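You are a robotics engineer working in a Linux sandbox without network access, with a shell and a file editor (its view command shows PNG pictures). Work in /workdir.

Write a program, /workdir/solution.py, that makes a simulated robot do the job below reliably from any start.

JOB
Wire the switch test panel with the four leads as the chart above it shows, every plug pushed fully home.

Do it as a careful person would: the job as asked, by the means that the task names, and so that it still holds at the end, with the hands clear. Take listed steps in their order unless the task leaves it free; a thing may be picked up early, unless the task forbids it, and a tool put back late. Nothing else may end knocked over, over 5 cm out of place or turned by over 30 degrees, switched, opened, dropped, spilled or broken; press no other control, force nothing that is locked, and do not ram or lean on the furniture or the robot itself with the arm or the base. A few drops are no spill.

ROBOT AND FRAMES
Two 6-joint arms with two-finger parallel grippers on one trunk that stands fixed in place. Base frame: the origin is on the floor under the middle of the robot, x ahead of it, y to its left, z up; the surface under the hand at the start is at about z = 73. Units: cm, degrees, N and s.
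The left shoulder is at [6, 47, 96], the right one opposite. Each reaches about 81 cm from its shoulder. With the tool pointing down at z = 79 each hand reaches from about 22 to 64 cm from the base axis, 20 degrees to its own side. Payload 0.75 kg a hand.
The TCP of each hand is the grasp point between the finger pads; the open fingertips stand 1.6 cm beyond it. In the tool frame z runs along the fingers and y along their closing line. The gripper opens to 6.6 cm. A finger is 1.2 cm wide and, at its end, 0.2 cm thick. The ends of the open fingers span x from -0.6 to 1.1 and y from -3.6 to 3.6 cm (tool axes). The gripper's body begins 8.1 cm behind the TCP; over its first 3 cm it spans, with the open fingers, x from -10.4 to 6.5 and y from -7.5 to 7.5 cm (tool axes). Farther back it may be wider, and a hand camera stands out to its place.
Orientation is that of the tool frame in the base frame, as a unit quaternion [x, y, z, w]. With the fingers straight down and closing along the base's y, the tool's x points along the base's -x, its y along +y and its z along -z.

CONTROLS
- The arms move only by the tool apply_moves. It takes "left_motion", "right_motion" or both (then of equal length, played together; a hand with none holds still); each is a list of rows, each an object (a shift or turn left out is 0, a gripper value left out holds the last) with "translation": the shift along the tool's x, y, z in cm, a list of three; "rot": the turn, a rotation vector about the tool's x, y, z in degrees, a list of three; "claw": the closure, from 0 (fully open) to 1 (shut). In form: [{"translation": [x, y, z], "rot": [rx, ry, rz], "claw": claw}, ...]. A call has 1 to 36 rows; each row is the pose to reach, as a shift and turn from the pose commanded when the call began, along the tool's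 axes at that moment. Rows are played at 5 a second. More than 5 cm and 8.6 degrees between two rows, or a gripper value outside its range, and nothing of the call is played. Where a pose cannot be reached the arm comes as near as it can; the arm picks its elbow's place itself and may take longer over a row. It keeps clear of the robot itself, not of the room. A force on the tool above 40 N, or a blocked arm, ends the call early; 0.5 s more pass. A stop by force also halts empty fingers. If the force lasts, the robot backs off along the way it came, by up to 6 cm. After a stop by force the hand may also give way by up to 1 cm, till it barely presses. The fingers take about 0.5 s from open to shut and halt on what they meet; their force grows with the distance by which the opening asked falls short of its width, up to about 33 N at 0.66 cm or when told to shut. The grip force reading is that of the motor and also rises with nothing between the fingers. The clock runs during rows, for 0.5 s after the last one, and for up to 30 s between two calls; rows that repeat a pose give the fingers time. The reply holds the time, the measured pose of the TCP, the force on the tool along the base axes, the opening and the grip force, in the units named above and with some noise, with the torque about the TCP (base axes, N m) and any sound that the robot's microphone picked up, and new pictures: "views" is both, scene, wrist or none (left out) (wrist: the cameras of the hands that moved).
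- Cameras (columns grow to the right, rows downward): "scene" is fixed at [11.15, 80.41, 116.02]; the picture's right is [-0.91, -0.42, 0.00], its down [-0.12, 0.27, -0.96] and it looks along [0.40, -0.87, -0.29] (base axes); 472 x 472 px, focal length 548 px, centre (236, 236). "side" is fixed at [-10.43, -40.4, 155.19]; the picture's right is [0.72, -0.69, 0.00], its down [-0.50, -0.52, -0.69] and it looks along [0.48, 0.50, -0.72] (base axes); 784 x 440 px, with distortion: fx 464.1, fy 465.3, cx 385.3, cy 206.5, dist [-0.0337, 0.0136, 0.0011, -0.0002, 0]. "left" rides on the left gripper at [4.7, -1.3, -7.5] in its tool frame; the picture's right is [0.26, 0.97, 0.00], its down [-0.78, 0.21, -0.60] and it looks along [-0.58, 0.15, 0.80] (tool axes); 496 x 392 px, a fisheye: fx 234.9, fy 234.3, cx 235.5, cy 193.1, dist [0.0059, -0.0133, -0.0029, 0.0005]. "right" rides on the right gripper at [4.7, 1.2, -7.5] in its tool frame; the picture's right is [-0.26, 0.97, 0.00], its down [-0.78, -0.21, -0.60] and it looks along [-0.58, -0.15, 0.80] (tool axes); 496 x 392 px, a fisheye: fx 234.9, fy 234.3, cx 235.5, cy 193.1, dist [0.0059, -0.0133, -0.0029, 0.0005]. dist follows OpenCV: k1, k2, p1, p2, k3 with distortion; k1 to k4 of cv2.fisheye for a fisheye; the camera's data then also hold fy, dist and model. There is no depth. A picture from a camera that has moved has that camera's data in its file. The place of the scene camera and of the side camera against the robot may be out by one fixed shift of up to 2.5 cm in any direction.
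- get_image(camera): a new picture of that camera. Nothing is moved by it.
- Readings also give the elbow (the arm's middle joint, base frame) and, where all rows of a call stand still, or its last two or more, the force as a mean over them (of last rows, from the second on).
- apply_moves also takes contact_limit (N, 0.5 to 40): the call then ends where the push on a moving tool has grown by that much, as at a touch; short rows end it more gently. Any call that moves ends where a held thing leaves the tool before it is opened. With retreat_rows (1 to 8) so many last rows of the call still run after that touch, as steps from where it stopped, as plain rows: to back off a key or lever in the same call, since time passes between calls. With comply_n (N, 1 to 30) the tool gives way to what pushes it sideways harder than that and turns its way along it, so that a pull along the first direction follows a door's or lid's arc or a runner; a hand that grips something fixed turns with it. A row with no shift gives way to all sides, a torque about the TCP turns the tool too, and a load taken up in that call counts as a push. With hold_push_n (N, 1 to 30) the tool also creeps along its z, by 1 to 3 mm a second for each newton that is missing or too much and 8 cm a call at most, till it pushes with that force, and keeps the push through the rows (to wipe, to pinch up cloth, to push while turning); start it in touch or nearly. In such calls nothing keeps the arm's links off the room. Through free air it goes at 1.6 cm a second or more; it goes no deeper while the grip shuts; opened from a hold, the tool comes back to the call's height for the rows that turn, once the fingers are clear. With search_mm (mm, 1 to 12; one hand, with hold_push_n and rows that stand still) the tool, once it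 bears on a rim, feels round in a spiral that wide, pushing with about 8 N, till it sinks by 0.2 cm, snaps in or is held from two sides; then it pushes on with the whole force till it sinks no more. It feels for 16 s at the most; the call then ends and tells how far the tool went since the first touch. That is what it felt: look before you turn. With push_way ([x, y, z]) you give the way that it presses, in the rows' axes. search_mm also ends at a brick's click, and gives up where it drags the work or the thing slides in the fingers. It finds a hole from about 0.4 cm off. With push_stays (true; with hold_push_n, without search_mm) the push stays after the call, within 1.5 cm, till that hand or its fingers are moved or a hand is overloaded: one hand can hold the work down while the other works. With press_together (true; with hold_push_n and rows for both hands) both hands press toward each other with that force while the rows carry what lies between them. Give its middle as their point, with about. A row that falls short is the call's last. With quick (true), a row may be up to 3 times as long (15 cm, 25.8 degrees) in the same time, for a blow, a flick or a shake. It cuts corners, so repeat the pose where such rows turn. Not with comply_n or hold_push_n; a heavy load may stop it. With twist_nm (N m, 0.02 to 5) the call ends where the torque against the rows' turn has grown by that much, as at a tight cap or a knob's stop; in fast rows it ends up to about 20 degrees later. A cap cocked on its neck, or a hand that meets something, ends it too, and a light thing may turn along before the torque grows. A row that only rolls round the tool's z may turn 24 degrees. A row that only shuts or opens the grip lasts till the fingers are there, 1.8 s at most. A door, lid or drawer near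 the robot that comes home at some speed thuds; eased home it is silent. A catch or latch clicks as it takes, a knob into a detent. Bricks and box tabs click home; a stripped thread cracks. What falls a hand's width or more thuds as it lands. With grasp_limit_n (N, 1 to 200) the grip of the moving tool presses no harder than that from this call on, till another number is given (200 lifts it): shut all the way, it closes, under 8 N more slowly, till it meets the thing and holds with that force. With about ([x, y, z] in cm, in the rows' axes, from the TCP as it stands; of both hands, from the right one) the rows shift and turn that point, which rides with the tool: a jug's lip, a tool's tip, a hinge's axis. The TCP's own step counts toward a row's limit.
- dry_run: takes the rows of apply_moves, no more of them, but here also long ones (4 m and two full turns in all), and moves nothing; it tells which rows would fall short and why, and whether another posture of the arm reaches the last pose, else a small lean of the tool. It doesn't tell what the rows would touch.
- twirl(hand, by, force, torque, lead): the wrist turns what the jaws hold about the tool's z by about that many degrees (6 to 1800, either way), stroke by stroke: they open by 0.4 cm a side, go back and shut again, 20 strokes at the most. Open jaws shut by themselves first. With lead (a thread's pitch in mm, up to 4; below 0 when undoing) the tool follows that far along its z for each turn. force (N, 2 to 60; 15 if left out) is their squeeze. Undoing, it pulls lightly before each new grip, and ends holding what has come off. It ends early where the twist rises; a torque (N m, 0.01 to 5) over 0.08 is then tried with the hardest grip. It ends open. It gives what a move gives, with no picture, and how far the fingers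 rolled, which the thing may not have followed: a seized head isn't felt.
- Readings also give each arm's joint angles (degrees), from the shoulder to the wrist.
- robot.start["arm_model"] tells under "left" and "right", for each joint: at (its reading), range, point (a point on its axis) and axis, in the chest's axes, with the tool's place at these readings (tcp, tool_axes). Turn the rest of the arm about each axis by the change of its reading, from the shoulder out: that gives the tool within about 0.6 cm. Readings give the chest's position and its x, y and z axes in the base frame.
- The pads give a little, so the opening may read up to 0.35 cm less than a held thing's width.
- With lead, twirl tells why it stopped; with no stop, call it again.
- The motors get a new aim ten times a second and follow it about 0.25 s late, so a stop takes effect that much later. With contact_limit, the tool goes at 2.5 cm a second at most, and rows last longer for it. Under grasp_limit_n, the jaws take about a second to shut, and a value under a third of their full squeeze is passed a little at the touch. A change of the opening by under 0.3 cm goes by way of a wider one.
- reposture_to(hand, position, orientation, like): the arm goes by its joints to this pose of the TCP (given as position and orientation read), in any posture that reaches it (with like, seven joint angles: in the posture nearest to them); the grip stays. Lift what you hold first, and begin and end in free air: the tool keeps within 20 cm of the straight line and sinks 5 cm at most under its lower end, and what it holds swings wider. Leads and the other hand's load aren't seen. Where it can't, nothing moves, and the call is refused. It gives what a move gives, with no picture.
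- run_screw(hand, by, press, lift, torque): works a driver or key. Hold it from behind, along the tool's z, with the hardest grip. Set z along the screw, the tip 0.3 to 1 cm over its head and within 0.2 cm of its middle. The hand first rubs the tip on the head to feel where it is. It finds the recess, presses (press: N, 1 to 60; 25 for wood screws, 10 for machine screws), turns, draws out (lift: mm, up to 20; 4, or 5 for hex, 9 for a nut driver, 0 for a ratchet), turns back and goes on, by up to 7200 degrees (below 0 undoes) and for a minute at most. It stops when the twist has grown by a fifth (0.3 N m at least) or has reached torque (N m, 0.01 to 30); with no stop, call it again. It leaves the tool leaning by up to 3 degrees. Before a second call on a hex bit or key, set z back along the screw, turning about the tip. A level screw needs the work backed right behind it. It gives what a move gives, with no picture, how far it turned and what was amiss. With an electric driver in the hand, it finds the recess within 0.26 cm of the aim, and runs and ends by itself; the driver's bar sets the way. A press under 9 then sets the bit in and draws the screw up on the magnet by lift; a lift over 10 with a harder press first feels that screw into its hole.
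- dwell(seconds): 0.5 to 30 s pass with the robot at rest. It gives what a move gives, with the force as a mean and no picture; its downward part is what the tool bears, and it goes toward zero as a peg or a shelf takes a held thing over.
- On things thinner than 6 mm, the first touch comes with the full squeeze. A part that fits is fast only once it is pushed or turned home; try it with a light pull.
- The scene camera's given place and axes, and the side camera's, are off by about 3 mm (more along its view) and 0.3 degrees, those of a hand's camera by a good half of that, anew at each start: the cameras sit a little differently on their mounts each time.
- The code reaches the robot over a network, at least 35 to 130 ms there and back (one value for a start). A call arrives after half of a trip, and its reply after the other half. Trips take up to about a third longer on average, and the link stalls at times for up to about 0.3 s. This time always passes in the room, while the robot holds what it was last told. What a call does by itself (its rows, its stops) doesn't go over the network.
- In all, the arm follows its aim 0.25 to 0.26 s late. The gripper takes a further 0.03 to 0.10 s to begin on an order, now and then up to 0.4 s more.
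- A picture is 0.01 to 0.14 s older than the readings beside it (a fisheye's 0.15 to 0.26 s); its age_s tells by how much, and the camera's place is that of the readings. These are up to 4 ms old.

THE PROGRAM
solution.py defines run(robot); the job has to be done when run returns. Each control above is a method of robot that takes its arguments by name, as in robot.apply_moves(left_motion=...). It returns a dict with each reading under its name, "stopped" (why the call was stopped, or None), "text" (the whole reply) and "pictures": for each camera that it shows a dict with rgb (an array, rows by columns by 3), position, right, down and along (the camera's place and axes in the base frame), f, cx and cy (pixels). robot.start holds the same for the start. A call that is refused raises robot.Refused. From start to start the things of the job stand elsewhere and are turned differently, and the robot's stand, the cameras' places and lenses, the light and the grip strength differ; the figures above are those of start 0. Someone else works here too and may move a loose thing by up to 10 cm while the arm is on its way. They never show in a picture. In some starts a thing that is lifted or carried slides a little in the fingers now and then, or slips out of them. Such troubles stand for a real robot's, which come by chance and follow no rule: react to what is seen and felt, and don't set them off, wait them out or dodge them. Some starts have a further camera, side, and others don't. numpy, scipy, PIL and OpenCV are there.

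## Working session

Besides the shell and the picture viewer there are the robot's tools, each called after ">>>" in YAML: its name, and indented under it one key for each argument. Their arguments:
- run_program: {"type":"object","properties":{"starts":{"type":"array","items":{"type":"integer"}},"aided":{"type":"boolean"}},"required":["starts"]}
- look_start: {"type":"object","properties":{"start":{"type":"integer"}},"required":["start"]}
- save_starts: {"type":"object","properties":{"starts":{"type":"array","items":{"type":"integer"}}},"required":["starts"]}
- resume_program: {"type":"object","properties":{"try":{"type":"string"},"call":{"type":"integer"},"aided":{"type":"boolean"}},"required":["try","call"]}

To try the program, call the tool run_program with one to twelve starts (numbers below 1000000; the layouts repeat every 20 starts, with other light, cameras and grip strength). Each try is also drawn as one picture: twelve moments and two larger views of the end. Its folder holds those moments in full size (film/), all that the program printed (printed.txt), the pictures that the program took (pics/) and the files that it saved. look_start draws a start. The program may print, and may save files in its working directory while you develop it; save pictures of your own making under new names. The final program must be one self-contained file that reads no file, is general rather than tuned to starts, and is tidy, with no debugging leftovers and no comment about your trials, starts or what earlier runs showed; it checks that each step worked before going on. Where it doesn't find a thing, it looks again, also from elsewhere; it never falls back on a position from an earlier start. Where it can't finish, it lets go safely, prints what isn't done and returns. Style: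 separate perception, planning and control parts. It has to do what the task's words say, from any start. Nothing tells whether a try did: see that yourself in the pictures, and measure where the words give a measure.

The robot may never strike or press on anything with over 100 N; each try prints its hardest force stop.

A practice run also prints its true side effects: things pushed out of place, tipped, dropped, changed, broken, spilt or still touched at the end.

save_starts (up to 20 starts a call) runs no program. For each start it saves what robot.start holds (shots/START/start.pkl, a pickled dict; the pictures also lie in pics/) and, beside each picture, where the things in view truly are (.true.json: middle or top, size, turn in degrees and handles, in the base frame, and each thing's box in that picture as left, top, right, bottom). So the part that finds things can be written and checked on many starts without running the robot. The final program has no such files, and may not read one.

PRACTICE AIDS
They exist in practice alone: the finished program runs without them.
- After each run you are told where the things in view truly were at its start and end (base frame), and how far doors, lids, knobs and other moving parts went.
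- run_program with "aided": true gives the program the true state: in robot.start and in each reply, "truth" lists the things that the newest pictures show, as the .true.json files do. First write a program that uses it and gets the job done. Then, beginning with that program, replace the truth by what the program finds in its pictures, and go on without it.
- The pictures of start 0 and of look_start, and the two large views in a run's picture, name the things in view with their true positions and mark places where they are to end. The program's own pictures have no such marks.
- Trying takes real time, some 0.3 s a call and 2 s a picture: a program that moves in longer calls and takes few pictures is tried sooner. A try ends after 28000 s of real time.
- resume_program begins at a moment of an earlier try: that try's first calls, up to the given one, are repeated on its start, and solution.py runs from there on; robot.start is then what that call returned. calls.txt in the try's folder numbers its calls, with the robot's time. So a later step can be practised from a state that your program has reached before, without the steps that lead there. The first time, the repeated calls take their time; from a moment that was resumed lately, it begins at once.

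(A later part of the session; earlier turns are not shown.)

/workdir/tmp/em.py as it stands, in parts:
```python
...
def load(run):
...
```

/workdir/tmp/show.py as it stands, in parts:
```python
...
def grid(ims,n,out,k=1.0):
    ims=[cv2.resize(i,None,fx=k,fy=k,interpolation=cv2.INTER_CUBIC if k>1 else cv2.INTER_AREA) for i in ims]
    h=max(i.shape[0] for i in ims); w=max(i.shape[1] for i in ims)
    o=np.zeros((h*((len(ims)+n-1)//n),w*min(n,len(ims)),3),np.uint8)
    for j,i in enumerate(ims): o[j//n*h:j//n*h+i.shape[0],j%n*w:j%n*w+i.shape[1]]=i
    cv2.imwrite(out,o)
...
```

```bash
cd /workdir && ls -la . src tmp runs | head -120 && cat build.sh && wc -l src/*
```

```text
.:
total 68
drwxr-xr-x  9 agent agent  4096 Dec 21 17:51 .
drwxr-xr-x 22 root  root   4096 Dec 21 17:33 ..
drwxr-xr-x  2 agent agent  4096 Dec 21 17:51 __pycache__
-rwxr-xr-x  1 agent agent   217 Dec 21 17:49 build.sh
drwxr-xr-x  2 agent agent  4096 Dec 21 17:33 pics
drwxr-xr-x  7 agent agent  4096 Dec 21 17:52 runs
drwxr-xr-x 22 agent agent  4096 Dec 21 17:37 shots
-rw-r--r--  1 agent agent 28436 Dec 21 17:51 solution.py
drwxr-xr-x  2 agent agent  4096 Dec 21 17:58 src
drwxr-xr-x  3 agent agent  4096 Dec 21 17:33 start0
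drwxr-xr-x  2 agent agent  4096 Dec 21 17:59 tmp

runs:
total 28
drwxr-xr-x 7 agent agent 4096 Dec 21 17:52 .
drwxr-xr-x 9 agent agent 4096 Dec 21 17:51 ..
drwxr-xr-x 4 agent agent 4096 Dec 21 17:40 002_start0
drwxr-xr-x 4 agent agent 4096 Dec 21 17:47 003_start0
drwxr-xr-x 4 agent agent 4096 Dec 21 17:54 004_start1
drwxr-xr-x 4 agent agent 4096 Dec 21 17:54 004_start13
drwxr-xr-x 4 agent agent 4096 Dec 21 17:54 004_start15

src:
total 52
drwxr-xr-x 2 agent agent  4096 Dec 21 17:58 .
drwxr-xr-x 9 agent agent  4096 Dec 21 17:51 ..
-rw-r--r-- 1 agent agent  5056 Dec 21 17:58 a_geometry.py
-rw-r--r-- 1 agent agent  2027 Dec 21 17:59 b_model.py
-rw-r--r-- 1 agent agent 11883 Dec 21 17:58 c_panel.py
-rw-r--r-- 1 agent agent  5187 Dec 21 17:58 f_kinematics.py
-rw-r--r-- 1 agent agent  2309 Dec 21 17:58 g_calibration.py
-rw-r--r-- 1 agent agent  4941 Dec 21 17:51 h_arm.py

tmp:
total 545544
drwxr-xr-x 2 agent agent      4096 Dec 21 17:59 .
drwxr-xr-x 9 agent agent      4096 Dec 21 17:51 ..
-rw-r--r-- 1 agent agent   9343038 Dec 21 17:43 ba.pkl
-rw-r--r-- 1 agent agent      4079 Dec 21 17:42 ba.py
-rw-r--r-- 1 agent agent      1720 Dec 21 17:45 base1.py
-rw-r--r-- 1 agent agent      1944 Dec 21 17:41 cam0.py
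-rw-r--r-- 1 agent agent       884 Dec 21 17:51 dev.py
-rw-r--r-- 1 agent agent      2324 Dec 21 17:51 e3.py
-rw-r--r-- 1 agent agent      2399 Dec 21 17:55 em.py
-rw-r--r-- 1 agent agent      1288 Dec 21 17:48 fm.py
-rw-r--r-- 1 agent agent     37040 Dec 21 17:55 fx_004_start1.pkl
-rw-r--r-- 1 agent agent     51448 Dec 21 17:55 fx_004_start13.pkl
-rw-r--r-- 1 agent agent     33137 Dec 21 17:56 fx_004_start15.pkl
-rw-r--r-- 1 agent agent      1132 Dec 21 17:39 g1.py
-rw-r--r-- 1 agent agent        62 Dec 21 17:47 id.py
-rw-r--r-- 1 agent agent      2137 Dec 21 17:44 kin.py
-rw-r--r-- 1 agent agent     31403 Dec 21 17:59 lib.py
-rw-r--r-- 1 agent agent   4774820 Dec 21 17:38 m_left.png
-rw-r--r-- 1 agent agent   4481487 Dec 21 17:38 m_right.png
-rw-r--r-- 1 agent agent   4626802 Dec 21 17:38 m_scene.png
-rw-r--r-- 1 agent agent   3495411 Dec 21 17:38 m_side.png
-rw-r--r-- 1 agent agent       954 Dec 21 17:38 mont.py
-rw-r--r-- 1 agent agent  20160128 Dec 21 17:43 mos.npy
-rw-r--r-- 1 agent agent      1173 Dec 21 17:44 ms.py
-rw-r--r-- 1 agent agent       457 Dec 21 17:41 r1.py
-rw-r--r-- 1 agent agent       927 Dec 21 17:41 show.py
-rw-r--r-- 1 agent agent      1656 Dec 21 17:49 t1.py
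-rw-r--r-- 1 agent agent      2192 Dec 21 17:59 t2.py
-rw-r--r-- 1 agent agent      1584 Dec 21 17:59 t3.py
-rw-r--r-- 1 agent agent       568 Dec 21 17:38 tr.py
-rw-r--r-- 1 agent agent       431 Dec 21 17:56 v1.py
-rw-r--r-- 1 agent agent       990 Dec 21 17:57 v2.py
-rw-r--r-- 1 agent agent 152226177 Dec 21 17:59 views_004_start1.pkl
-rw-r--r-- 1 agent agent 179088084 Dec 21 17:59 views_004_start13.pkl
-rw-r--r-- 1 agent agent 179085792 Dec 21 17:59 views_004_start15.pkl
-rw-r--r-- 1 agent agent   1065513 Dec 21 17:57 z.png
#!/bin/bash
# usage: build.sh [extra main file]
cd /workdir
cat src/[a-z]_*.py > tmp/lib.py
if [ -n "$1" ]; then cat tmp/lib.py "$@" > solution.py; else cp tmp/lib.py solution.py; fi
python3 -m py_compile solution.py
  139 src/a_geometry.py
   42 src/b_model.py
  223 src/c_panel.py
  110 src/f_kinematics.py
   49 src/g_calibration.py
   98 src/h_arm.py
  661 total
```

```bash
cd /workdir && cat src/a_geometry.py src/b_model.py src/c_panel.py
```

```text
"""Wire the two-way switch test panel as its chart shows.

Units are cm, degrees and N.  The parts, in order: geometry, perception, planning, control, the job.
"""
import copy
import itertools
from dataclasses import dataclass

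import cv2
import numpy as np
from scipy import ndimage
from scipy.optimize import least_squares
from scipy.spatial import ConvexHull
from scipy.spatial.transform import Rotation

# ======================================================================================
# Geometry
# ======================================================================================

SIDES = ("left", "right")
UP = np.array([0.0, 0.0, 1.0])


def turn(axes, angles):
    return Rotation.from_euler(axes, angles, degrees=True).as_matrix()


def unit(v):
    return v / np.linalg.norm(v, axis=-1, keepdims=True)


def heading(yaw):
    return np.array([np.cos(np.radians(yaw)), np.sin(np.radians(yaw)), 0.0])


def yaw_of(v):
    return float(np.degrees(np.arctan2(v[1], v[0])))


def wrap(angle):
    return (angle + 180.0) % 360.0 - 180.0


def tool_axes(yaw, tilt, roll=0.0):
    """Fingers down, closing across the heading `yaw`, their tips swung forward by `tilt`."""
    return turn("ZXY", [yaw, roll, -tilt]) @ np.diag([-1.0, 1.0, -1.0])


class Pose:
    """A rigid placement: origin p, and axes as the columns of R."""

    def __init__(self, p=(0.0, 0.0, 0.0), R=None):
        self.p = np.array(p, float)
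        self.R = np.eye(3) if R is None else np.array(R, float)

    def __matmul__(self, other):
        return Pose(self.p + self.R @ other.p, self.R @ other.R)

    def inverse(self):
        return Pose(-self.R.T @ self.p, self.R.T)

    def out(self, points):
        return np.asarray(points, float) @ self.R.T + self.p

    def into(self, points):
        return (np.asarray(points, float) - self.p) @ self.R

    def shifted(self, shift):
        return Pose(self.p + shift, self.R)

    def nudged(self, step):
        """Shifted by step[:3] and turned by the rotation vector step[3:], both in its own axes."""
        return self @ Pose(step[:3], Rotation.from_rotvec(step[3:], degrees=True).as_matrix())

    def step_to(self, other):
        return np.r_[self.into(other.p), Rotation.from_matrix(self.R.T @ other.R).as_rotvec(degrees=True)]

    def toward(self, other, share):
        return self.nudged(self.step_to(other) * share)


class View:
    """One picture with its lens; `pose` places the camera, `reported` is where the robot says it is."""

    def __init__(self, picture):
        self.rgb = picture["rgb"]
        axes = np.column_stack([picture["right"], picture["down"], picture["along"]])
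        self.reported = Pose(picture["position"], Rotation.from_matrix(axes).as_matrix())
        self.pose = self.reported
        self.focal = np.array([picture["f"], picture.get("fy", picture["f"])])
        self.centre = np.array([picture["cx"], picture["cy"]])
        self.lens = np.asarray(picture["dist"], float)
        self.image = self.rgb.astype(np.float32)
        self.tone = np.log(self.image.mean(axis=2) + 8.0)
        self.clear = np.ones(self.tone.shape, np.float32)

    def _stretch(self, angle):
        return 1.0 + angle ** 2 * np.polyval(self.lens[::-1], angle ** 2)

    def pixels(self, points, pose=None):
        q = (pose or self.pose).into(points)
        radius = np.hypot(q[..., 0], q[..., 1]) + 1e-9
        angle = np.minimum(np.arctan2(radius, q[..., 2]), 1.6)
        return q[..., :2] * (angle * self._stretch(angle) / radius)[..., None] * self.focal + self.centre

    def rays(self, pixels):
        x = (np.asarray(pixels, float) - self.centre) / self.focal
        radius = np.linalg.norm(x, axis=-1) + 1e-9
        angle = radius
        for _ in range(4):
            angle = radius / self._stretch(angle)
        q = np.concatenate([x * (np.sin(angle) / radius)[..., None], np.cos(angle)[..., None]], axis=-1)
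        return q @ self.pose.R.T

    def on_level(self, pixels, z):
        rays = self.rays(pixels)
        return self.pose.p + rays * ((z - self.pose.p[2]) / rays[..., 2])[..., None]


def sample(image, pixels):
    """The image's values at an array of (column, row) places; 0 outside it."""
    flat = np.asarray(pixels, np.float32).reshape(-1, 2)
    rows = -(-len(flat) // 1024)
    table = np.resize(flat, (rows * 1024, 2)).reshape(rows, 1024, 2)
    values = cv2.remap(image, table, None, cv2.INTER_LINEAR, borderMode=cv2.BORDER_CONSTANT)
    return values.reshape((-1,) + image.shape[2:])[:len(flat)].reshape(np.shape(pixels)[:-1] + image.shape[2:])


def climb(score, start, steps, rounds=4, span=2):
    """Maximise score(rows of parameters) on grids that close in on the best place."""
    best, steps = np.array(start, float), np.array(steps, float)
    grid = np.array(list(itertools.product(range(-span, span + 1), repeat=len(best))), float)
    for _ in range(rounds):
        trials = best + grid * steps
        values = score(trials)
        best, steps = trials[np.argmax(values)], steps / 2.0
    return best, float(values.max())


# ======================================================================================
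# Shapes of the things.  Panel frame: origin at the middle of the face's foot, x into the
# panel, y to the left, z up from the bench.
# ======================================================================================

SOCKET_Y = np.array([25.0, 15.5, 10.0, 4.5, -4.5, -10.0, -15.5, -25.0])
SOCKET_Z = 4.8
SOCKETS = np.array([[0.0, y, SOCKET_Z] for y in SOCKET_Y])
CHART_DOTS = SOCKETS + [9.0, 0.0, 20.5]
DOTS = np.vstack([SOCKETS, CHART_DOTS])
DOT_RADIUS = 0.8
FRAME_SIDES = [(29.2, 20.8), (18.46, 1.52), (-1.54, -18.46), (-20.8, -29.2)]
FRAME_FOOT, FRAME_HEAD = 0.66, 16.29
BENCH_Z = 73.0

# Two convex pieces of one finger in the tool frame, y counted outward from its pad.
FINGER = [np.array([(-0.3, 0, 1.6), (0.85, 0, 1.6), (0.85, 0.2, 1.6), (-0.3, 0.2, 1.6), (1.3, 0.3, -4.6),
                    (-1.2, 0.1, -4.6), (1.7, 2.7, -3.4), (-1.2, 2.7, -3.4)]),
          np.array([(1.3, 0.3, -4.6), (-1.2, 0.1, -4.6), (1.7, 2.9, -3.1), (1.7, 3.5, -4.0), (-1.2, 3.5, -4.0),
                    (1.6, 0.8, -8.0), (-1.2, 0.2, -8.0), (1.6, 3.3, -8.0), (-1.0, 3.3, -8.0)])]
# The outline of a fingertip as its hand's camera sees it: outer edge, the end, inner edge.
FINGERTIP = np.array([(1.19, 1.17, -0.4), (0.85, 0.06, 1.6), (-0.22, 0.06, 1.6), (-0.5, 0.07, -0.4)])


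def frame_points():
    """Points on the outlines printed round the four fields of the face, and the lines' directions."""
    points, along = [], []
    for left, right in FRAME_SIDES:
        for y in (left, right):
            for z in np.arange(FRAME_FOOT + 0.9, FRAME_HEAD - 0.8, 1.0):
                points.append((0.0, y, z))
                along.append((0.0, 0.0, 1.0))
        for z in (FRAME_FOOT, FRAME_HEAD):
            for y in np.arange(right + 1.0, left - 0.9, 1.25):
                points.append((0.0, y, z))
                along.append((0.0, 1.0, 0.0))
    return np.array(points), np.array(along)


FRAME_POINTS, FRAME_ALONG = frame_points()


# ======================================================================================
# Perception: where a hand's camera is against the panel
# ======================================================================================

LENS_FIELD = 245.0


def fill_hull(mask, view, corners, pose, value):
    """Paint the outline of a convex solid; its edges are traced because the lens bends them."""
    share = np.linspace(0.0, 1.0, 7)[:, None]
    for a, b, c in ConvexHull(corners).simplices:
        rim = np.vstack([corners[i] + share * (corners[j] - corners[i]) for i, j in ((a, b), (b, c), (c, a))])
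        cv2.fillPoly(mask, [np.round(view.pixels(rim, pose)).astype(np.int32)], value)


def mask_own_hand(view, mount, opening, margin=4):
    """Mark as not clear what the hand's own fingers and body and the lens's rim hide."""
    rows, columns = np.indices(view.tone.shape)
    pixels = np.stack([columns, rows], axis=-1)
    clear = np.linalg.norm(pixels - np.array(view.tone.shape[::-1]) / 2.0, axis=-1) < LENS_FIELD
    clear = (clear & (view.rays(pixels) @ view.pose.R @ mount.R[2] > 0.03)).astype(np.uint8)
    for piece, way in itertools.product(FINGER, (1.0, -1.0)):
        fill_hull(clear, view, (piece + [0.0, opening / 2.0, 0.0]) * [1.0, way, 1.0], mount, 0)
    view.clear = cv2.erode(clear, cv2.getStructuringElement(cv2.MORPH_ELLIPSE, (2 * margin + 1,) * 2))
    view.clear = view.clear.astype(np.float32)


def fit_mount(views, mount, opening):
    """Shift a hand camera's mount so that the open fingertips fall on their outlines in the pictures."""
    share = np.linspace(0.15, 0.85, 8)[:, None]
    edge = np.vstack([a + share * (b - a) for a, b in zip(FINGERTIP, FINGERTIP[1:])])
    points, normals = [], []
    for way in (1.0, -1.0):
        points.append((edge + [0.0, opening / 2.0, 0.0]) * [1.0, way, 1.0])
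        pixels = views[0].pixels(points[-1], mount).reshape(3, -1, 2)
        normal = np.repeat(unit(pixels[:, -1] - pixels[:, 0])[:, ::-1] * [1.0, -1.0], len(share), axis=0)
        outward = pixels.reshape(-1, 2) - pixels.mean(axis=(0, 1))
        normals.append(normal * np.sign((normal * outward).sum(axis=1))[:, None])
    points, normals = np.vstack(points), np.vstack(normals)

    def contrast(shifts):
        pixels = views[0].pixels(points - shifts[:, None], mount)
        steps = [sample(view.tone, pixels + normals) - sample(view.tone, pixels - normals) for view in views]
        return np.tanh(np.array(steps) / 0.6).mean(axis=(0, 2)) - 0.05 * (shifts ** 2).sum(axis=1)

    rough, _ = climb(contrast, np.zeros(3), [0.08] * 3, rounds=1, span=7)
    shift, strength = climb(contrast, rough, [0.05] * 3, rounds=3)
    return mount.shifted(shift), strength


def peak_offset(before, at, after):
    """Where the parabola through three equally spaced values has its top, from the middle one."""
    return np.clip(0.5 * (before - after) / np.minimum(before - 2.0 * at + after, -1e-9), -0.5, 0.5)


def ink_of(view):
    return np.log(view.image.min(axis=2) + 12.0)


def match_dots(view, pose, reach, taken):
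    """Sockets and chart dots within `reach` of where `pose` puts them: (indices, pixels, number missed)."""
    cell, half = 0.08, 14
    span = half + int(reach / cell) + 1
    down, across = np.mgrid[-span:span + 1, -span:span + 1] * cell
    patch = np.stack([0.0 * down, -across, -down], axis=-1)
    core = (slice(span - half, span + half + 1),) * 2
    disc = np.hypot(down[core], across[core]) < DOT_RADIUS
    stem = (np.abs(across[core]) < 0.2) & (down[core] > 0.0)
    ink = ink_of(view)
    found, pixels, missed = [], [], 0
    for index, dot in enumerate(DOTS):
        if index in taken or sample(view.clear, view.pixels(dot + patch[core], pose)).mean() < 0.97:
            continue
        blur = max(1.0, np.linalg.norm(dot - pose.p) / view.focal[0] / cell)
        pattern = cv2.GaussianBlur(1.0 - (disc | stem & (index >= len(SOCKETS))).astype(np.float32), (0, 0), blur)
        score = cv2.matchTemplate(sample(ink, view.pixels(dot + patch, pose)), pattern, cv2.TM_CCOEFF_NORMED)
        row, column = np.unravel_index(np.argmax(score), score.shape)
        if score[row, column] < 0.8 or min(row, column) == 0 or max(row, column) == len(score) - 1:
            missed += 1
            continue
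        y = column + peak_offset(*score[row, column - 1:column + 2]) - (span - half)
        z = row + peak_offset(*score[row - 1:row + 2, column]) - (span - half)
        found.append(index)
        pixels.append(view.pixels(dot - [0.0, y * cell, z * cell], pose))
    return np.array(found, int), np.reshape(pixels, (-1, 2)), missed


def match_lines(view, pose, reach):
    """Thin dark lines within `reach` pixels of the printed outlines: (indices, pixels, normals, number sought)."""
    middle = view.pixels(FRAME_POINTS, pose)
    along = view.pixels(FRAME_POINTS + 0.45 * FRAME_ALONG, pose) - middle
    normal = unit(along + 1e-9)[:, ::-1] * [1.0, -1.0]
    steps = np.arange(-reach - 2.5, reach + 2.6, 0.5)
    strip = (middle[:, None, None] + steps[:, None, None] * normal[:, None, None]
             + np.linspace(-1.0, 1.0, 7)[:, None] * along[:, None, None])
    profile = sample(view.tone, strip).mean(axis=2)
    clear = sample(view.clear, strip).min(axis=2) > 0.99
    left, centre, right = profile[:, :-10], profile[:, 5:-5], profile[:, 10:]
    depth = (left + right) / 2.0 - centre
    usable = clear[:, :-10] & clear[:, 10:]
    score = np.where(usable & (np.abs(left - right) < 0.1 + depth) & (depth < 0.7), depth, 0.0)
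    best = 1 + np.argmax(score[:, 1:-1] / (1.0 + 0.3 * (steps[6:-6] / reach) ** 2), axis=1)
    rows = np.arange(len(best))
    before, at, after = (depth[rows, best + k] for k in (-1, 0, 1))
    good = (score[rows, best] > 0.035) & (at >= before) & (at >= after)
    offset = steps[5:-5][best] + 0.5 * peak_offset(before, at, after)
    sought = int(usable[:, usable.shape[1] // 2].sum())
    return rows[good], (middle + offset[:, None] * normal)[good], normal[good], sought


def spread(cm, degrees):
    return np.diag(np.repeat([cm, degrees], 3) ** 2.0)


@dataclass
class Fix:
    """A camera's pose in the panel frame, with how well the picture bears it out."""
    pose: Pose
    covariance: np.ndarray
    dots: int = 0
    lines: int = 0
    score: float = 0.0

    def good(self):
        return self.score > 8.0 and (self.dots >= 1 or self.lines >= 25)

    def doubt_at(self, point):
        """How far a point of the panel frame may be from where this pose puts it (one sigma)."""
        lever = np.radians(np.cross(np.eye(3), self.pose.into(point)))
        effect = np.vstack([np.eye(3), lever])
        return float(np.sqrt(np.trace(effect.T @ self.covariance @ effect)))


def pixel_errors(view, guess, step, points, pixels):
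    """How far points fall from their pixels for the pose guess.nudged(step), and the slopes of that."""
    errors = np.array([view.pixels(points, guess.nudged(step + 1e-3 * e)) - pixels
                       for e in np.vstack([np.zeros(6), np.eye(6)])])
    return errors[0], np.moveaxis(errors[1:] - errors[0], 0, -1) / 1e-3


def agreed_step(view, guess, prior, reach, taken):
    """The correction of a rough camera pose that most of the dots found near their places agree on."""
    dots, pixels, _ = match_dots(view, guess, reach, taken)
    error, slope = pixel_errors(view, guess, np.zeros(6), DOTS[dots], pixels)
    best, least = np.zeros(6), 3.0 * len(dots)
    for count in (1, 2, 3):
        for some in itertools.combinations(range(len(dots)), count):
            rows = slope[list(some)].reshape(-1, 6)
            step = -np.linalg.solve(rows.T @ rows + prior, rows.T @ error[list(some)].ravel())
            cost = np.minimum(((error + slope @ step) ** 2).sum(axis=1) / 3.0, 3.0).sum() + 0.3 * step @ prior @ step
            if cost < least:
                best, least = step, cost
    return best


def fit_camera(view, guess, covariance, taken=()):
    """Refine a guessed camera pose, known to within `covariance`, on the dots and the outlines."""
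    prior = np.linalg.inv(covariance)
    doubt = Fix(guess, covariance).doubt_at([0.0, guess.p[1], SOCKET_Z])
    step = agreed_step(view, guess, prior, np.clip(1.5 * doubt, 0.8, 2.4), taken)
    for dot_reach, line_reach in ((0.9, 8), (0.6, 4), (0.4, 2)):
        pose = guess.nudged(step)
        dots, dot_pixels, missed = match_dots(view, pose, dot_reach, taken)
        lines, line_pixels, normals, sought = match_lines(view, pose, line_reach)
        points, pixels = np.vstack([DOTS[dots], FRAME_POINTS[lines]]), np.vstack([dot_pixels, line_pixels])
        tolerance, count = line_reach / 5.0, len(dots)
        for _ in range(6):
            error, slope = pixel_errors(view, guess, step, points, pixels)
            dot_error, line_error = np.linalg.norm(error[:count], axis=1), (error[count:] * normals).sum(axis=1)
            slope = np.vstack([slope[:count].reshape(-1, 6), np.einsum("nij,ni->nj", slope[count:], normals)])
            weight = np.r_[np.repeat(4.0 / (1.0 + (dot_error / (2.0 * tolerance)) ** 2), 2),
                           1.0 / (1.0 + (line_error / tolerance) ** 2) ** 1.5] / (0.25 + tolerance) ** 2
            information = slope.T @ (weight[:, None] * slope) + prior
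            pull = slope.T @ (weight * np.r_[error[:count].ravel(), line_error]) + prior @ step
            step = step - np.linalg.solve(information, pull)
    hit_dots, hit_lines = int((dot_error < 1.2).sum()), int((np.abs(line_error) < 0.7).sum())
    score = 3.0 * hit_dots - 1.5 * (missed + count - hit_dots) + hit_lines - 0.4 * sought
    return Fix(guess.nudged(step), np.linalg.inv(information), hit_dots, hit_lines, score)


def dark_spots(view, most=40):
    """Pixels of small round spots that are darker than all round them."""
    ink = ink_of(view)
    best = np.zeros(ink.shape, np.float32)
    for radius in (4, 6, 9):
        smooth = cv2.GaussianBlur(ink, (0, 0), radius / 3.0)
        ring = np.zeros((2 * radius + 5,) * 2, np.uint8)
        cv2.circle(ring, (radius + 2,) * 2, radius + 2, 1)
        best = np.maximum(best, cv2.erode(smooth, ring) - smooth)
    best = cv2.GaussianBlur(best, (0, 0), 1.0) * view.clear
    rows, columns = np.nonzero((best == ndimage.maximum_filter(best, 9)) & (best > 0.2))
    order = np.argsort(-best[rows, columns])[:most]
    return np.column_stack([columns, rows])[order].astype(float)


def search_panel(view):
    """Find the panel with no guess of its place: each pair of spots is tried as each pair of sockets."""
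    spots = dark_spots(view)
    view.pose = view.reported
    ground = view.on_level(spots, BENCH_Z + SOCKET_Z) - view.pose.p
    falling = np.nonzero(view.rays(spots)[:, 2] < -0.1)[0]
    guesses = []
    for a, b in itertools.permutations(falling, 2):
        row = ground[a] - ground[b]
        yaw = yaw_of(row) - 90.0
        if abs(yaw) > 40.0:
            continue
        for i, j in itertools.combinations(range(len(SOCKETS)), 2):
            scale = (SOCKET_Y[i] - SOCKET_Y[j]) / np.linalg.norm(row)
            if 0.8 < scale < 1.25 and 1 < j - i < 5:
                axes = turn("z", yaw)
                pose = Pose(view.pose.p + scale * ground[a] - axes @ SOCKETS[i], axes).inverse() @ view.pose
                gap = np.linalg.norm(view.pixels(DOTS, pose)[:, None] - spots, axis=-1).min(axis=1)
                guesses.append((np.exp(-(gap / np.repeat([4.0, 12.0], len(SOCKETS))) ** 2).sum(), pose))
    tried, best = [], None
    for _, pose in sorted(guesses, key=lambda guess: -guess[0]):
        if len(tried) < 6 and all(np.linalg.norm(pose.p - other.p) > 3.0 for other in tried):
            tried.append(pose)
            fix = fit_camera(view, pose, spread(2.0, 5.0))
            best = fix if best is None or fix.score > best.score else best
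    return best if best is not None and best.dots >= 5 and best.score > 25.0 else None
```

```bash
cd /workdir && cat src/f_kinematics.py src/g_calibration.py src/h_arm.py; cat tmp/dev.py tmp/e3.py tmp/show.py tmp/t3.py
```

```text
# ======================================================================================
# Planning: the arms' joints
# ======================================================================================

USED_JOINTS = [0, 1, 3, 4, 5, 6]
JOINT_MARGIN = 5.0


def about_z(angle):
    c, s = np.cos(np.radians(angle)), np.sin(np.radians(angle))
    return np.array([[c, -s, 0.0], [s, c, 0.0], [0.0, 0.0, 1.0]])


def about_y(angle):
    c, s = np.cos(np.radians(angle)), np.sin(np.radians(angle))
    return np.array([[c, 0.0, s], [0.0, 1.0, 0.0], [-s, 0.0, c]])


class Kinematics:
    """Swivel, shoulder, elbow and a three-axis wrist, sized from the robot's own arm model.

    As made it gives the poses that the robot reads; `placed` makes one for true poses in the panel frame.
    """

    def __init__(self, model, chest):
        point, at = np.array(model["point"]), np.array(model["at"])
        self.shoulder = point[1] + chest
        self.way = np.sign(model["axis"][0][2])
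        upper = point[3] - point[1]
        self.upper = np.linalg.norm(upper)
        self.crank = np.degrees(np.arccos(upper[2] / self.upper)) - at[1]
        self.fore = np.linalg.norm(point[5] - point[3])
        self.hand = np.linalg.norm(model["tcp"] - point[5])
        self.low, self.high = np.array(model["range"])[USED_JOINTS].T
        self.base, self.offsets, self.tip = Pose(), np.zeros(6), Pose()

    def placed(self, base, offsets, tip):
        other = copy.copy(self)
        other.base, other.offsets, other.tip = base, offsets, tip
        return other

    def links(self, q):
        """Elbow, wrist and the tool's pose."""
        q = q + self.offsets
        swivel = about_z(self.way * q[0])
        forearm = swivel @ about_y(q[1] + q[2])
        axes = forearm @ about_z(self.way * q[3]) @ about_y(q[4]) @ about_z(self.way * q[5])
        elbow = self.shoulder + self.upper * (swivel @ about_y(q[1] + self.crank))[:, 2]
        wrist = elbow + self.fore * forearm[:, 2]
        return self.base.out(elbow), self.base.out(wrist), self.base @ Pose(wrist + self.hand * axes[:, 2], axes) @ self.tip

    def tool(self, q):
        return self.links(q)[2]

    def reach(self, wrist):
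        """The first three joints for a place of the wrist, or None."""
        v = self.base.into(wrist) - self.shoulder
        d = np.linalg.norm(v)
        if not 10.0 < d < self.upper + self.fore - 0.05:
            return None
        lean = np.degrees(np.arccos(v[2] / d))
        up = np.degrees(np.arccos((self.upper ** 2 + d ** 2 - self.fore ** 2) / (2.0 * self.upper * d)))
        down = np.degrees(np.arccos((self.fore ** 2 + d ** 2 - self.upper ** 2) / (2.0 * self.fore * d)))
        return np.array([self.way * yaw_of(v), lean - up - self.crank, up + down + self.crank]) - self.offsets[:3]

    def postures(self, tool):
        """Both wrist postures for a tool pose, whether within the joints' ranges or not."""
        flange = tool @ self.tip.inverse()
        arm = self.reach(flange.p - self.hand * flange.R[:, 2])
        if arm is None:
            return []
        swivel, shoulder, elbow = arm + self.offsets[:3]
        m = (self.base.R @ about_z(self.way * swivel) @ about_y(shoulder + elbow)).T @ flange.R
        roll, spin = self.way * yaw_of(m[:, 2]), self.way * yaw_of([-m[2, 0], m[2, 1]])
        bend = np.degrees(np.arccos(np.clip(m[2, 2], -1.0, 1.0)))
        return [np.r_[arm, wrap(np.array(wrist) - self.offsets[3:])]
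                for wrist in ([roll, bend, spin], [roll + 180.0, -bend, spin + 180.0])]

    def nearest(self, tool, q):
        """The posture for a tool pose that continues from q, or None."""
        options = [q + wrap(other - q) for other in self.postures(tool)]
        return min(options, key=lambda other: np.abs(other - q).sum(), default=None)

    def slack(self, q):
        """Degrees to the nearest end of a joint's range; a nearly straight elbow counts as an end."""
        return min((q - self.low).min(), (self.high - q).min(), q[2] - self.crank - 15.0)

    def line(self, q, goal):
        """Postures along the straight way of the tool from q to a pose; None if the joints can't follow it."""
        start = self.tool(q)
        step = start.step_to(goal)
        count = int(max(np.linalg.norm(step[:3]) / 1.0, np.linalg.norm(step[3:]) / 2.5)) + 1
        path = [q]
        for share in np.arange(1, count + 1) / count:
            nxt = self.nearest(start.nudged(step * share), path[-1])
            if nxt is None or self.slack(nxt) < min(1.5, self.slack(q)) or np.abs(nxt - path[-1]).max() > 25.0:
                return None
            path.append(nxt)
        return path[1:]

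    def swing(self, q, goal):
        """Postures from q to the posture `goal`: the wrist goes straight while its joints turn evenly."""
        a, b = self.links(q)[1], self.links(goal)[1]
        count = int(max(np.linalg.norm(b - a) / 1.0, np.abs(goal - q).max() / 3.0)) + 1
        arms = [self.reach(a + (b - a) * k / count) for k in range(1, count + 1)]
        if any(arm is None for arm in arms):
            return None
        return [np.r_[arm, (q + (goal - q) * k / count)[3:]] for k, arm in enumerate(arms, 1)]


class Calibration:
    """A Kalman filter for the panel's place and, for each arm, its joints' errors and its camera's seat."""

    def __init__(self, kinematics, mounts, panel):
        self.kinematics, self.mounts = kinematics, mounts
        self.state = np.r_[panel.p, yaw_of(panel.R[:, 0]), np.zeros(24)]
        arm = [1.5, 1.0, 1.0, 3.0, 3.0, 3.0, 0.25, 0.25, 0.25, 0.4, 0.4, 0.4]
        self.covariance = np.diag(np.r_[4.0, 4.0, 3.0, 8.0, arm, arm] ** 2.0)
        self.last_q = {}

    @staticmethod
    def part(side):
        return 4 + 12 * SIDES.index(side) + np.arange(12)

    def model(self, side, state=None):
        """Kinematics whose tool is the side's camera, in the panel frame."""
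        state = self.state if state is None else state
        own = state[self.part(side)]
        base = Pose(state[:3], about_z(state[3])).inverse()
        return self.kinematics[side].placed(base, own[:6], self.mounts[side].nudged(own[6:]))

    def expect(self, side, q):
        """The camera's pose at a posture, and its slopes by the state."""
        pose = self.model(side).tool(q)
        slope = np.zeros((6, len(self.state)))
        for index in np.r_[np.arange(4), self.part(side)]:
            state = self.state + 1e-3 * np.eye(len(self.state))[index]
            slope[:, index] = pose.step_to(self.model(side, state).tool(q)) / 1e-3
        return pose, slope

    def predict(self, side, q):
        """The camera's pose at a new posture and its covariance.  Play in the joints shifts as they turn."""
        joints = self.part(side)[:6]
        travel = np.abs(q - self.last_q.get(side, q))
        self.covariance[joints, joints] += travel * [2e-4, 4e-4, 4e-4, 2e-3, 2e-3, 2e-3]
        self.last_q[side] = q
        pose, slope = self.expect(side, q)
        return pose, slope @ self.covariance @ slope.T

    def update(self, side, q, fix):
        prior = self.state
        for _ in range(3):
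            pose, slope = self.expect(side, q)
            noise = fix.covariance + spread(0.06, 0.15)
            gain = self.covariance @ slope.T @ np.linalg.inv(slope @ self.covariance @ slope.T + noise)
            self.state = prior + gain @ (pose.step_to(fix.pose) + slope @ (self.state - prior))
        self.covariance = self.covariance - gain @ slope @ self.covariance


# ======================================================================================
# Control: one soft arm
# ======================================================================================

FULL_OPENING = 6.6
MOST_ROWS = 36


class Friction:
    """Each joint trails its command by a dead band; this learns the bands and leads the command by them."""

    def __init__(self):
        self.band = np.array([[0.0, 0.14], [-0.4, 0.9], [0.1, 0.5], [0.0, 0.2], [0.0, 0.2], [0.0, 0.2]])
        self.doubt = np.array([np.diag([0.1 + half, 0.3 * half]) ** 2 for _, half in self.band])

    def lead(self, lag, change):
        middle, half = self.band.T
        wanted = np.clip(lag + 25.0 * change, middle - half, middle + half)
        return np.where(np.abs(change) > 0.004, wanted, lag)

    def learn(self, lag, way, distance):
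        """Take in the lags after a free move; `way` is +1 or -1 for the joints that were sliding at its end."""
        for joint, (band, doubt) in enumerate(zip(self.band, self.doubt)):
            doubt += np.diag([0.008, 0.002]) ** 2 * (1.0 + distance) ** 2
            if way[joint]:
                effect = np.array([1.0, way[joint]])
                gain = doubt @ effect / (effect @ doubt @ effect + (0.08 if joint < 3 else 0.2) ** 2)
                band += gain * (lag[joint] - effect @ band)
                band[1] = max(band[1], 0.03)
                doubt -= np.outer(gain, effect @ doubt)


class Arm:
    """Sends rows to one arm and keeps track of its readings and of the pose last commanded."""

    def __init__(self, robot, side):
        self.robot, self.side = robot, side
        self.kinematics = Kinematics(robot.start["arm_model"][side], np.array(robot.start["chest position"]))
        self.friction = Friction()
        self.take(robot.start)
        self.command = self.tool

    def take(self, reply):
        side = self.side
        self.reply = reply
        self.tool = Pose(reply[f"{side}_position"], Rotation.from_quat(reply[f"{side}_orientation"]).as_matrix())
        joints = np.array(reply[f"{side}_joint angles"])[USED_JOINTS]
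        exact = self.kinematics.nearest(self.tool, joints)
        self.q = exact if exact is not None and np.abs(exact - joints).max() < 1.5 else joints
        self.opening = reply[f"{side}_width"]
        self.force = np.array(reply[f"{side}_wrist_force"])

    def send(self, poses, opening=None, **options):
        """Play commanded poses as one call.  True if all of them were played."""
        rows = []
        for pose in poses:
            step = self.command.step_to(pose)
            rows.append({"translation": step[:3].tolist(), "rot": step[3:].tolist()})
            if opening is not None:
                rows[-1]["claw"] = float(np.clip(1.0 - opening / FULL_OPENING, 0.0, 1.0))
        self.take(self.robot.apply_moves(**{f"{self.side}_motion": rows}, **options))
        whole = not self.reply["stopped"] and "out of reach" not in self.reply["text"]
        self.command = poses[-1] if whole and "hold_push_n" not in options else self.tool
        return whole

    def lag(self):
        commanded = self.kinematics.nearest(self.command, self.q)
        return np.zeros(6) if commanded is None else np.clip(commanded - self.q, -4.0, 4.0)

    def follow(self, path, pace=3.0, opening=None, rest=1, **options):
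        """Go through a list of postures at up to `pace` cm a row.  True if nothing stopped the arm."""
        start, before, lag = self.q, self.q, self.lag()
        slid, poses, last, last_q = np.zeros(6), [], self.command, self.q
        for index, q in enumerate(path):
            change, before = q - before, q
            slid = np.where(slid * change < 0.0, 0.0, slid) + change
            lag = self.friction.lead(lag, change)
            pose = self.kinematics.tool(q + lag)
            step = last.step_to(pose)
            if (index == len(path) - 1 or np.linalg.norm(step[:3]) > pace - 1.0 or np.linalg.norm(step[3:]) > 4.0
                    or np.abs(q - last_q).max() > 8.0):
                pieces = int(max(np.linalg.norm(step[:3]) / max(pace, 0.4), np.linalg.norm(step[3:]) / 8.0)) + 1
                poses += [last.toward(pose, k / pieces) for k in range(1, pieces + 1)]
                last, last_q = pose, q
        poses += [last] * rest
        for first in range(0, len(poses), MOST_ROWS):
            final = first + MOST_ROWS >= len(poses)
            extra = {key: value for key, value in options.items() if final or key != "views"}
            if not self.send(poses[first:first + MOST_ROWS], opening, **extra):
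                return False
        moved = (np.abs(slid) > 0.3) & (np.abs(self.q - path[-1]) < 0.7 * np.abs(slid))
        self.friction.learn(self.lag(), np.sign(slid) * moved, np.linalg.norm((self.q - start)[:3]))
        return True

    def grip(self, opening, rows=3, **options):
        return self.send([self.command] * rows, opening, **options)


import pickle
np.set_printoptions(precision=2,suppress=True,linewidth=200)
LOG=[]
class Spy:
    def __init__(s,robot): s._r=robot; s.start=robot.start; s.Refused=robot.Refused; s.tag='start'; LOG.append(('start','both',{},None,robot.start))
    def apply_moves(s,**kw):
        r=s._r.apply_moves(**kw); side='left' if 'left_motion' in kw else 'right'
        LOG.append((s.tag,side,kw,None,r))
        extra=[l for l in r['text'].split('\n') if not l.startswith(('left_','right_','chest','clock','left joints','right joints','stops so far'))]
        if extra: print('   [%d]'%(len(LOG)-1),extra)
        return r
    def __getattr__(s,name):
        def f(**kw):
            r=getattr(s._r,name)(**kw); LOG.append((s.tag,name,kw,None,r)); return r
        return f
def dump(): pickle.dump(LOG,open('log.pkl','wb'))
def rv(R): return Rotation.from_matrix(R).as_rotvec(degrees=True)
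def run(robot):
    robot=Spy(robot)
    try: main(robot)
    finally: dump()
def main(robot):
    truth=[t for t in robot.start['truth'] if 'plug' in t['name']]
    for side,sg in(('left',1),('right',-1)):
        a=Arm(robot,side); K=a.kinematics
        if side=='left':
            b=Arm(robot,'right'); b.follow(b.kinematics.line(b.q,Pose([28,-32,102],tool_axes(0,0)))); other=b
        else: a=other
        st={'T':None}
        def go(pose,tag,opening=None,fit=True):
            robot.tag=tag
            path=K.line(a.q,pose)
            if path is None:
                c=[q for q in K.postures(pose) if K.slack(q)>5]
                if not c: print(tag,'unreachable'); return
                path=K.swing(a.q,min(c,key=lambda q:np.abs(q-a.q).sum()))
            a.follow(path,opening=opening,rest=2,**({'views':'wrist'} if fit else {}))
            msg=f'{side} {tag} {pose.p} err {a.tool.p-pose.p} {rv(a.tool.R@pose.R.T)}'
            if fit:
                v=View(a.reply['pictures'][side]); mask_own_hand(v,a.tool.inverse()@v.pose,a.opening)
                f=search_panel(v) if st['T'] is None else fit_camera(v,st['T'].inverse()@v.reported,(2,4))
                if f is not None:
                    T=v.reported@f.pose.inverse(); msg+=f' T {T.p} {rv(T.R)} d{f.dots} l{f.lines} s{f.score:.0f}'
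                    if f.good(): st['T']=T
            print(msg)
        go(Pose([30,sg*14+3,97],tool_axes(0,28)),'s0',6.6)
        go(Pose([33,sg*14+3,90],tool_axes(0,35)),'s1')
        go(Pose([34,sg*8+3,98],tool_axes(0,0)),'s2')
        go(Pose([34,sg*24+3,98],tool_axes(0,0)),'s3')
        for t in truth:
            P=np.array(t['centre'])
            if P[1]*sg<0 or P[0]<35: continue
            yaw=wrap(t['yaw']+90); 
            if abs(yaw)>60: continue
            go(Pose(P-5*heading(yaw)+[0,0,12],tool_axes(yaw,30)),'h '+t['name'],3.6)
            go(Pose(P-4*heading(yaw)+[0,0,6],tool_axes(yaw,40)),'p '+t['name'],3.6)
        for y in SOCKET_Y[:4]*sg:
            T=st['T']; go(Pose(T.out([-12,y,9]),T.R@tool_axes(0,40)),'m',1.3)
            T=st['T']; go(Pose(T.out([-5.5,y,5.8]),T.R@tool_axes(0,40)),'k',1.3)
            T=st['T']; go(Pose(T.out([-12,y,10]),T.R@tool_axes(0,40)),'b',1.3,False)
        print(a.friction.band.T)
        go(Pose([28,sg*32,102],tool_axes(0,0)),'park',6.6,False)
import pickle,cv2,numpy as np,sys
def grid(ims,n,out,k=1.0):
    ims=[cv2.resize(i,None,fx=k,fy=k,interpolation=cv2.INTER_CUBIC if k>1 else cv2.INTER_AREA) for i in ims]
    h=max(i.shape[0] for i in ims); w=max(i.shape[1] for i in ims)
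    o=np.zeros((h*((len(ims)+n-1)//n),w*min(n,len(ims)),3),np.uint8)
    for j,i in enumerate(ims): o[j//n*h:j//n*h+i.shape[0],j%n*w:j%n*w+i.shape[1]]=i
    cv2.imwrite(out,o)
if __name__=='__main__':
    LOG=pickle.load(open(sys.argv[1]+'/log.pkl','rb')); want=sys.argv[2].split(','); n=int(sys.argv[3]); k=float(sys.argv[4])
    ims=[]
    for tag,side,p,R,r in LOG:
        for c,pic in r['pictures'].items():
            if f'{tag}:{c}' in want or tag in want:
                im=pic['rgb'][:,:,::-1]
                im=(im[::-1,::-1] if c in('left','right') else im).copy()
                cv2.putText(im,tag+c[0],(5,20),0,.6,(0,0,255),1); ims.append(im)
    grid(ims,n,'tmp/z.png',k)
import pickle,sys,time
from lib import *
from t2 import toolof,rv
def replay(run,verbose=False):
    L=pickle.load(open(f'/workdir/runs/{run}/log.pkl','rb')); st=L[0][4]
    K={s:Kinematics(st['arm_model'][s],np.array(st['chest position'])) for s in SIDES}
    nom={s:toolof(st,s).inverse()@View(st['pictures'][s]).pose for s in SIDES}
    mounts={s:fit_mount([View(l[4]['pictures'][s]) for l in L if l[0] in('s0','s1','s2') and l[1]==s],nom[s],6.6)[0] for s in SIDES}
    C=None; out=[]; E=[]
    for tag,side,kw,_,r in L[1:]:
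        if side not in r['pictures']: continue
        v=View(r['pictures'][side]); mask_own_hand(v,mounts[side],r[side+'_width'])
        q=K[side].nearest(toolof(r,side),np.delete(r[side+'_joint angles'],2))
        if C is None or side not in C.last_q:
            f=search_panel(v)
            if C is None: C=Calibration(K,mounts,v.reported@f.pose.inverse())
            pose,cov=C.predict(side,q)
        else:
            pose,cov=C.predict(side,q); f=fit_camera(v,pose,4*cov+spread(0.3,0.7)); E.append(pose.step_to(f.pose))
        if verbose or not f.good(): print(run,tag,side,pose.step_to(f.pose),np.sqrt(np.diag(cov)),f.dots,f.lines,round(f.score),q[3:])
        if f.good(): C.update(side,q,f)
        v.pose=f.pose if f.good() else pose; out.append((tag,side,v,r))
    print(run,'rms',np.sqrt(np.mean(np.square(E),0)),'max',np.abs(E).max(0),'\n',C.state)
    return out,C
if __name__=='__main__':
    for run in sys.argv[1:]:
        out,C=replay(run,run.endswith('15')); pickle.dump((out,C.state),open(f'/workdir/tmp/views_{run}.pkl','wb'))
```

```bash
cd /workdir/tmp && cat > v3.py <<'E'
import pickle,sys
from lib import *
from show import grid
ims=[]
for run in ('004_start1','004_start13','004_start15'):
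    out,state=pickle.load(open(f'views_{run}.pkl','rb'))
    for tag,side,v,r in out:
        if tag.startswith('p '):
            im=v.rgb[::-1,::-1,::-1].copy(); cv2.putText(im,run[4:]+' '+tag+' '+side,(5,20),0,.6,(0,0,255),1); ims.append(im)
    del out
print(len(ims))
grid(ims[:9],3,'z.png',1.0)
E
python3 v3.py
```

```text
22
```

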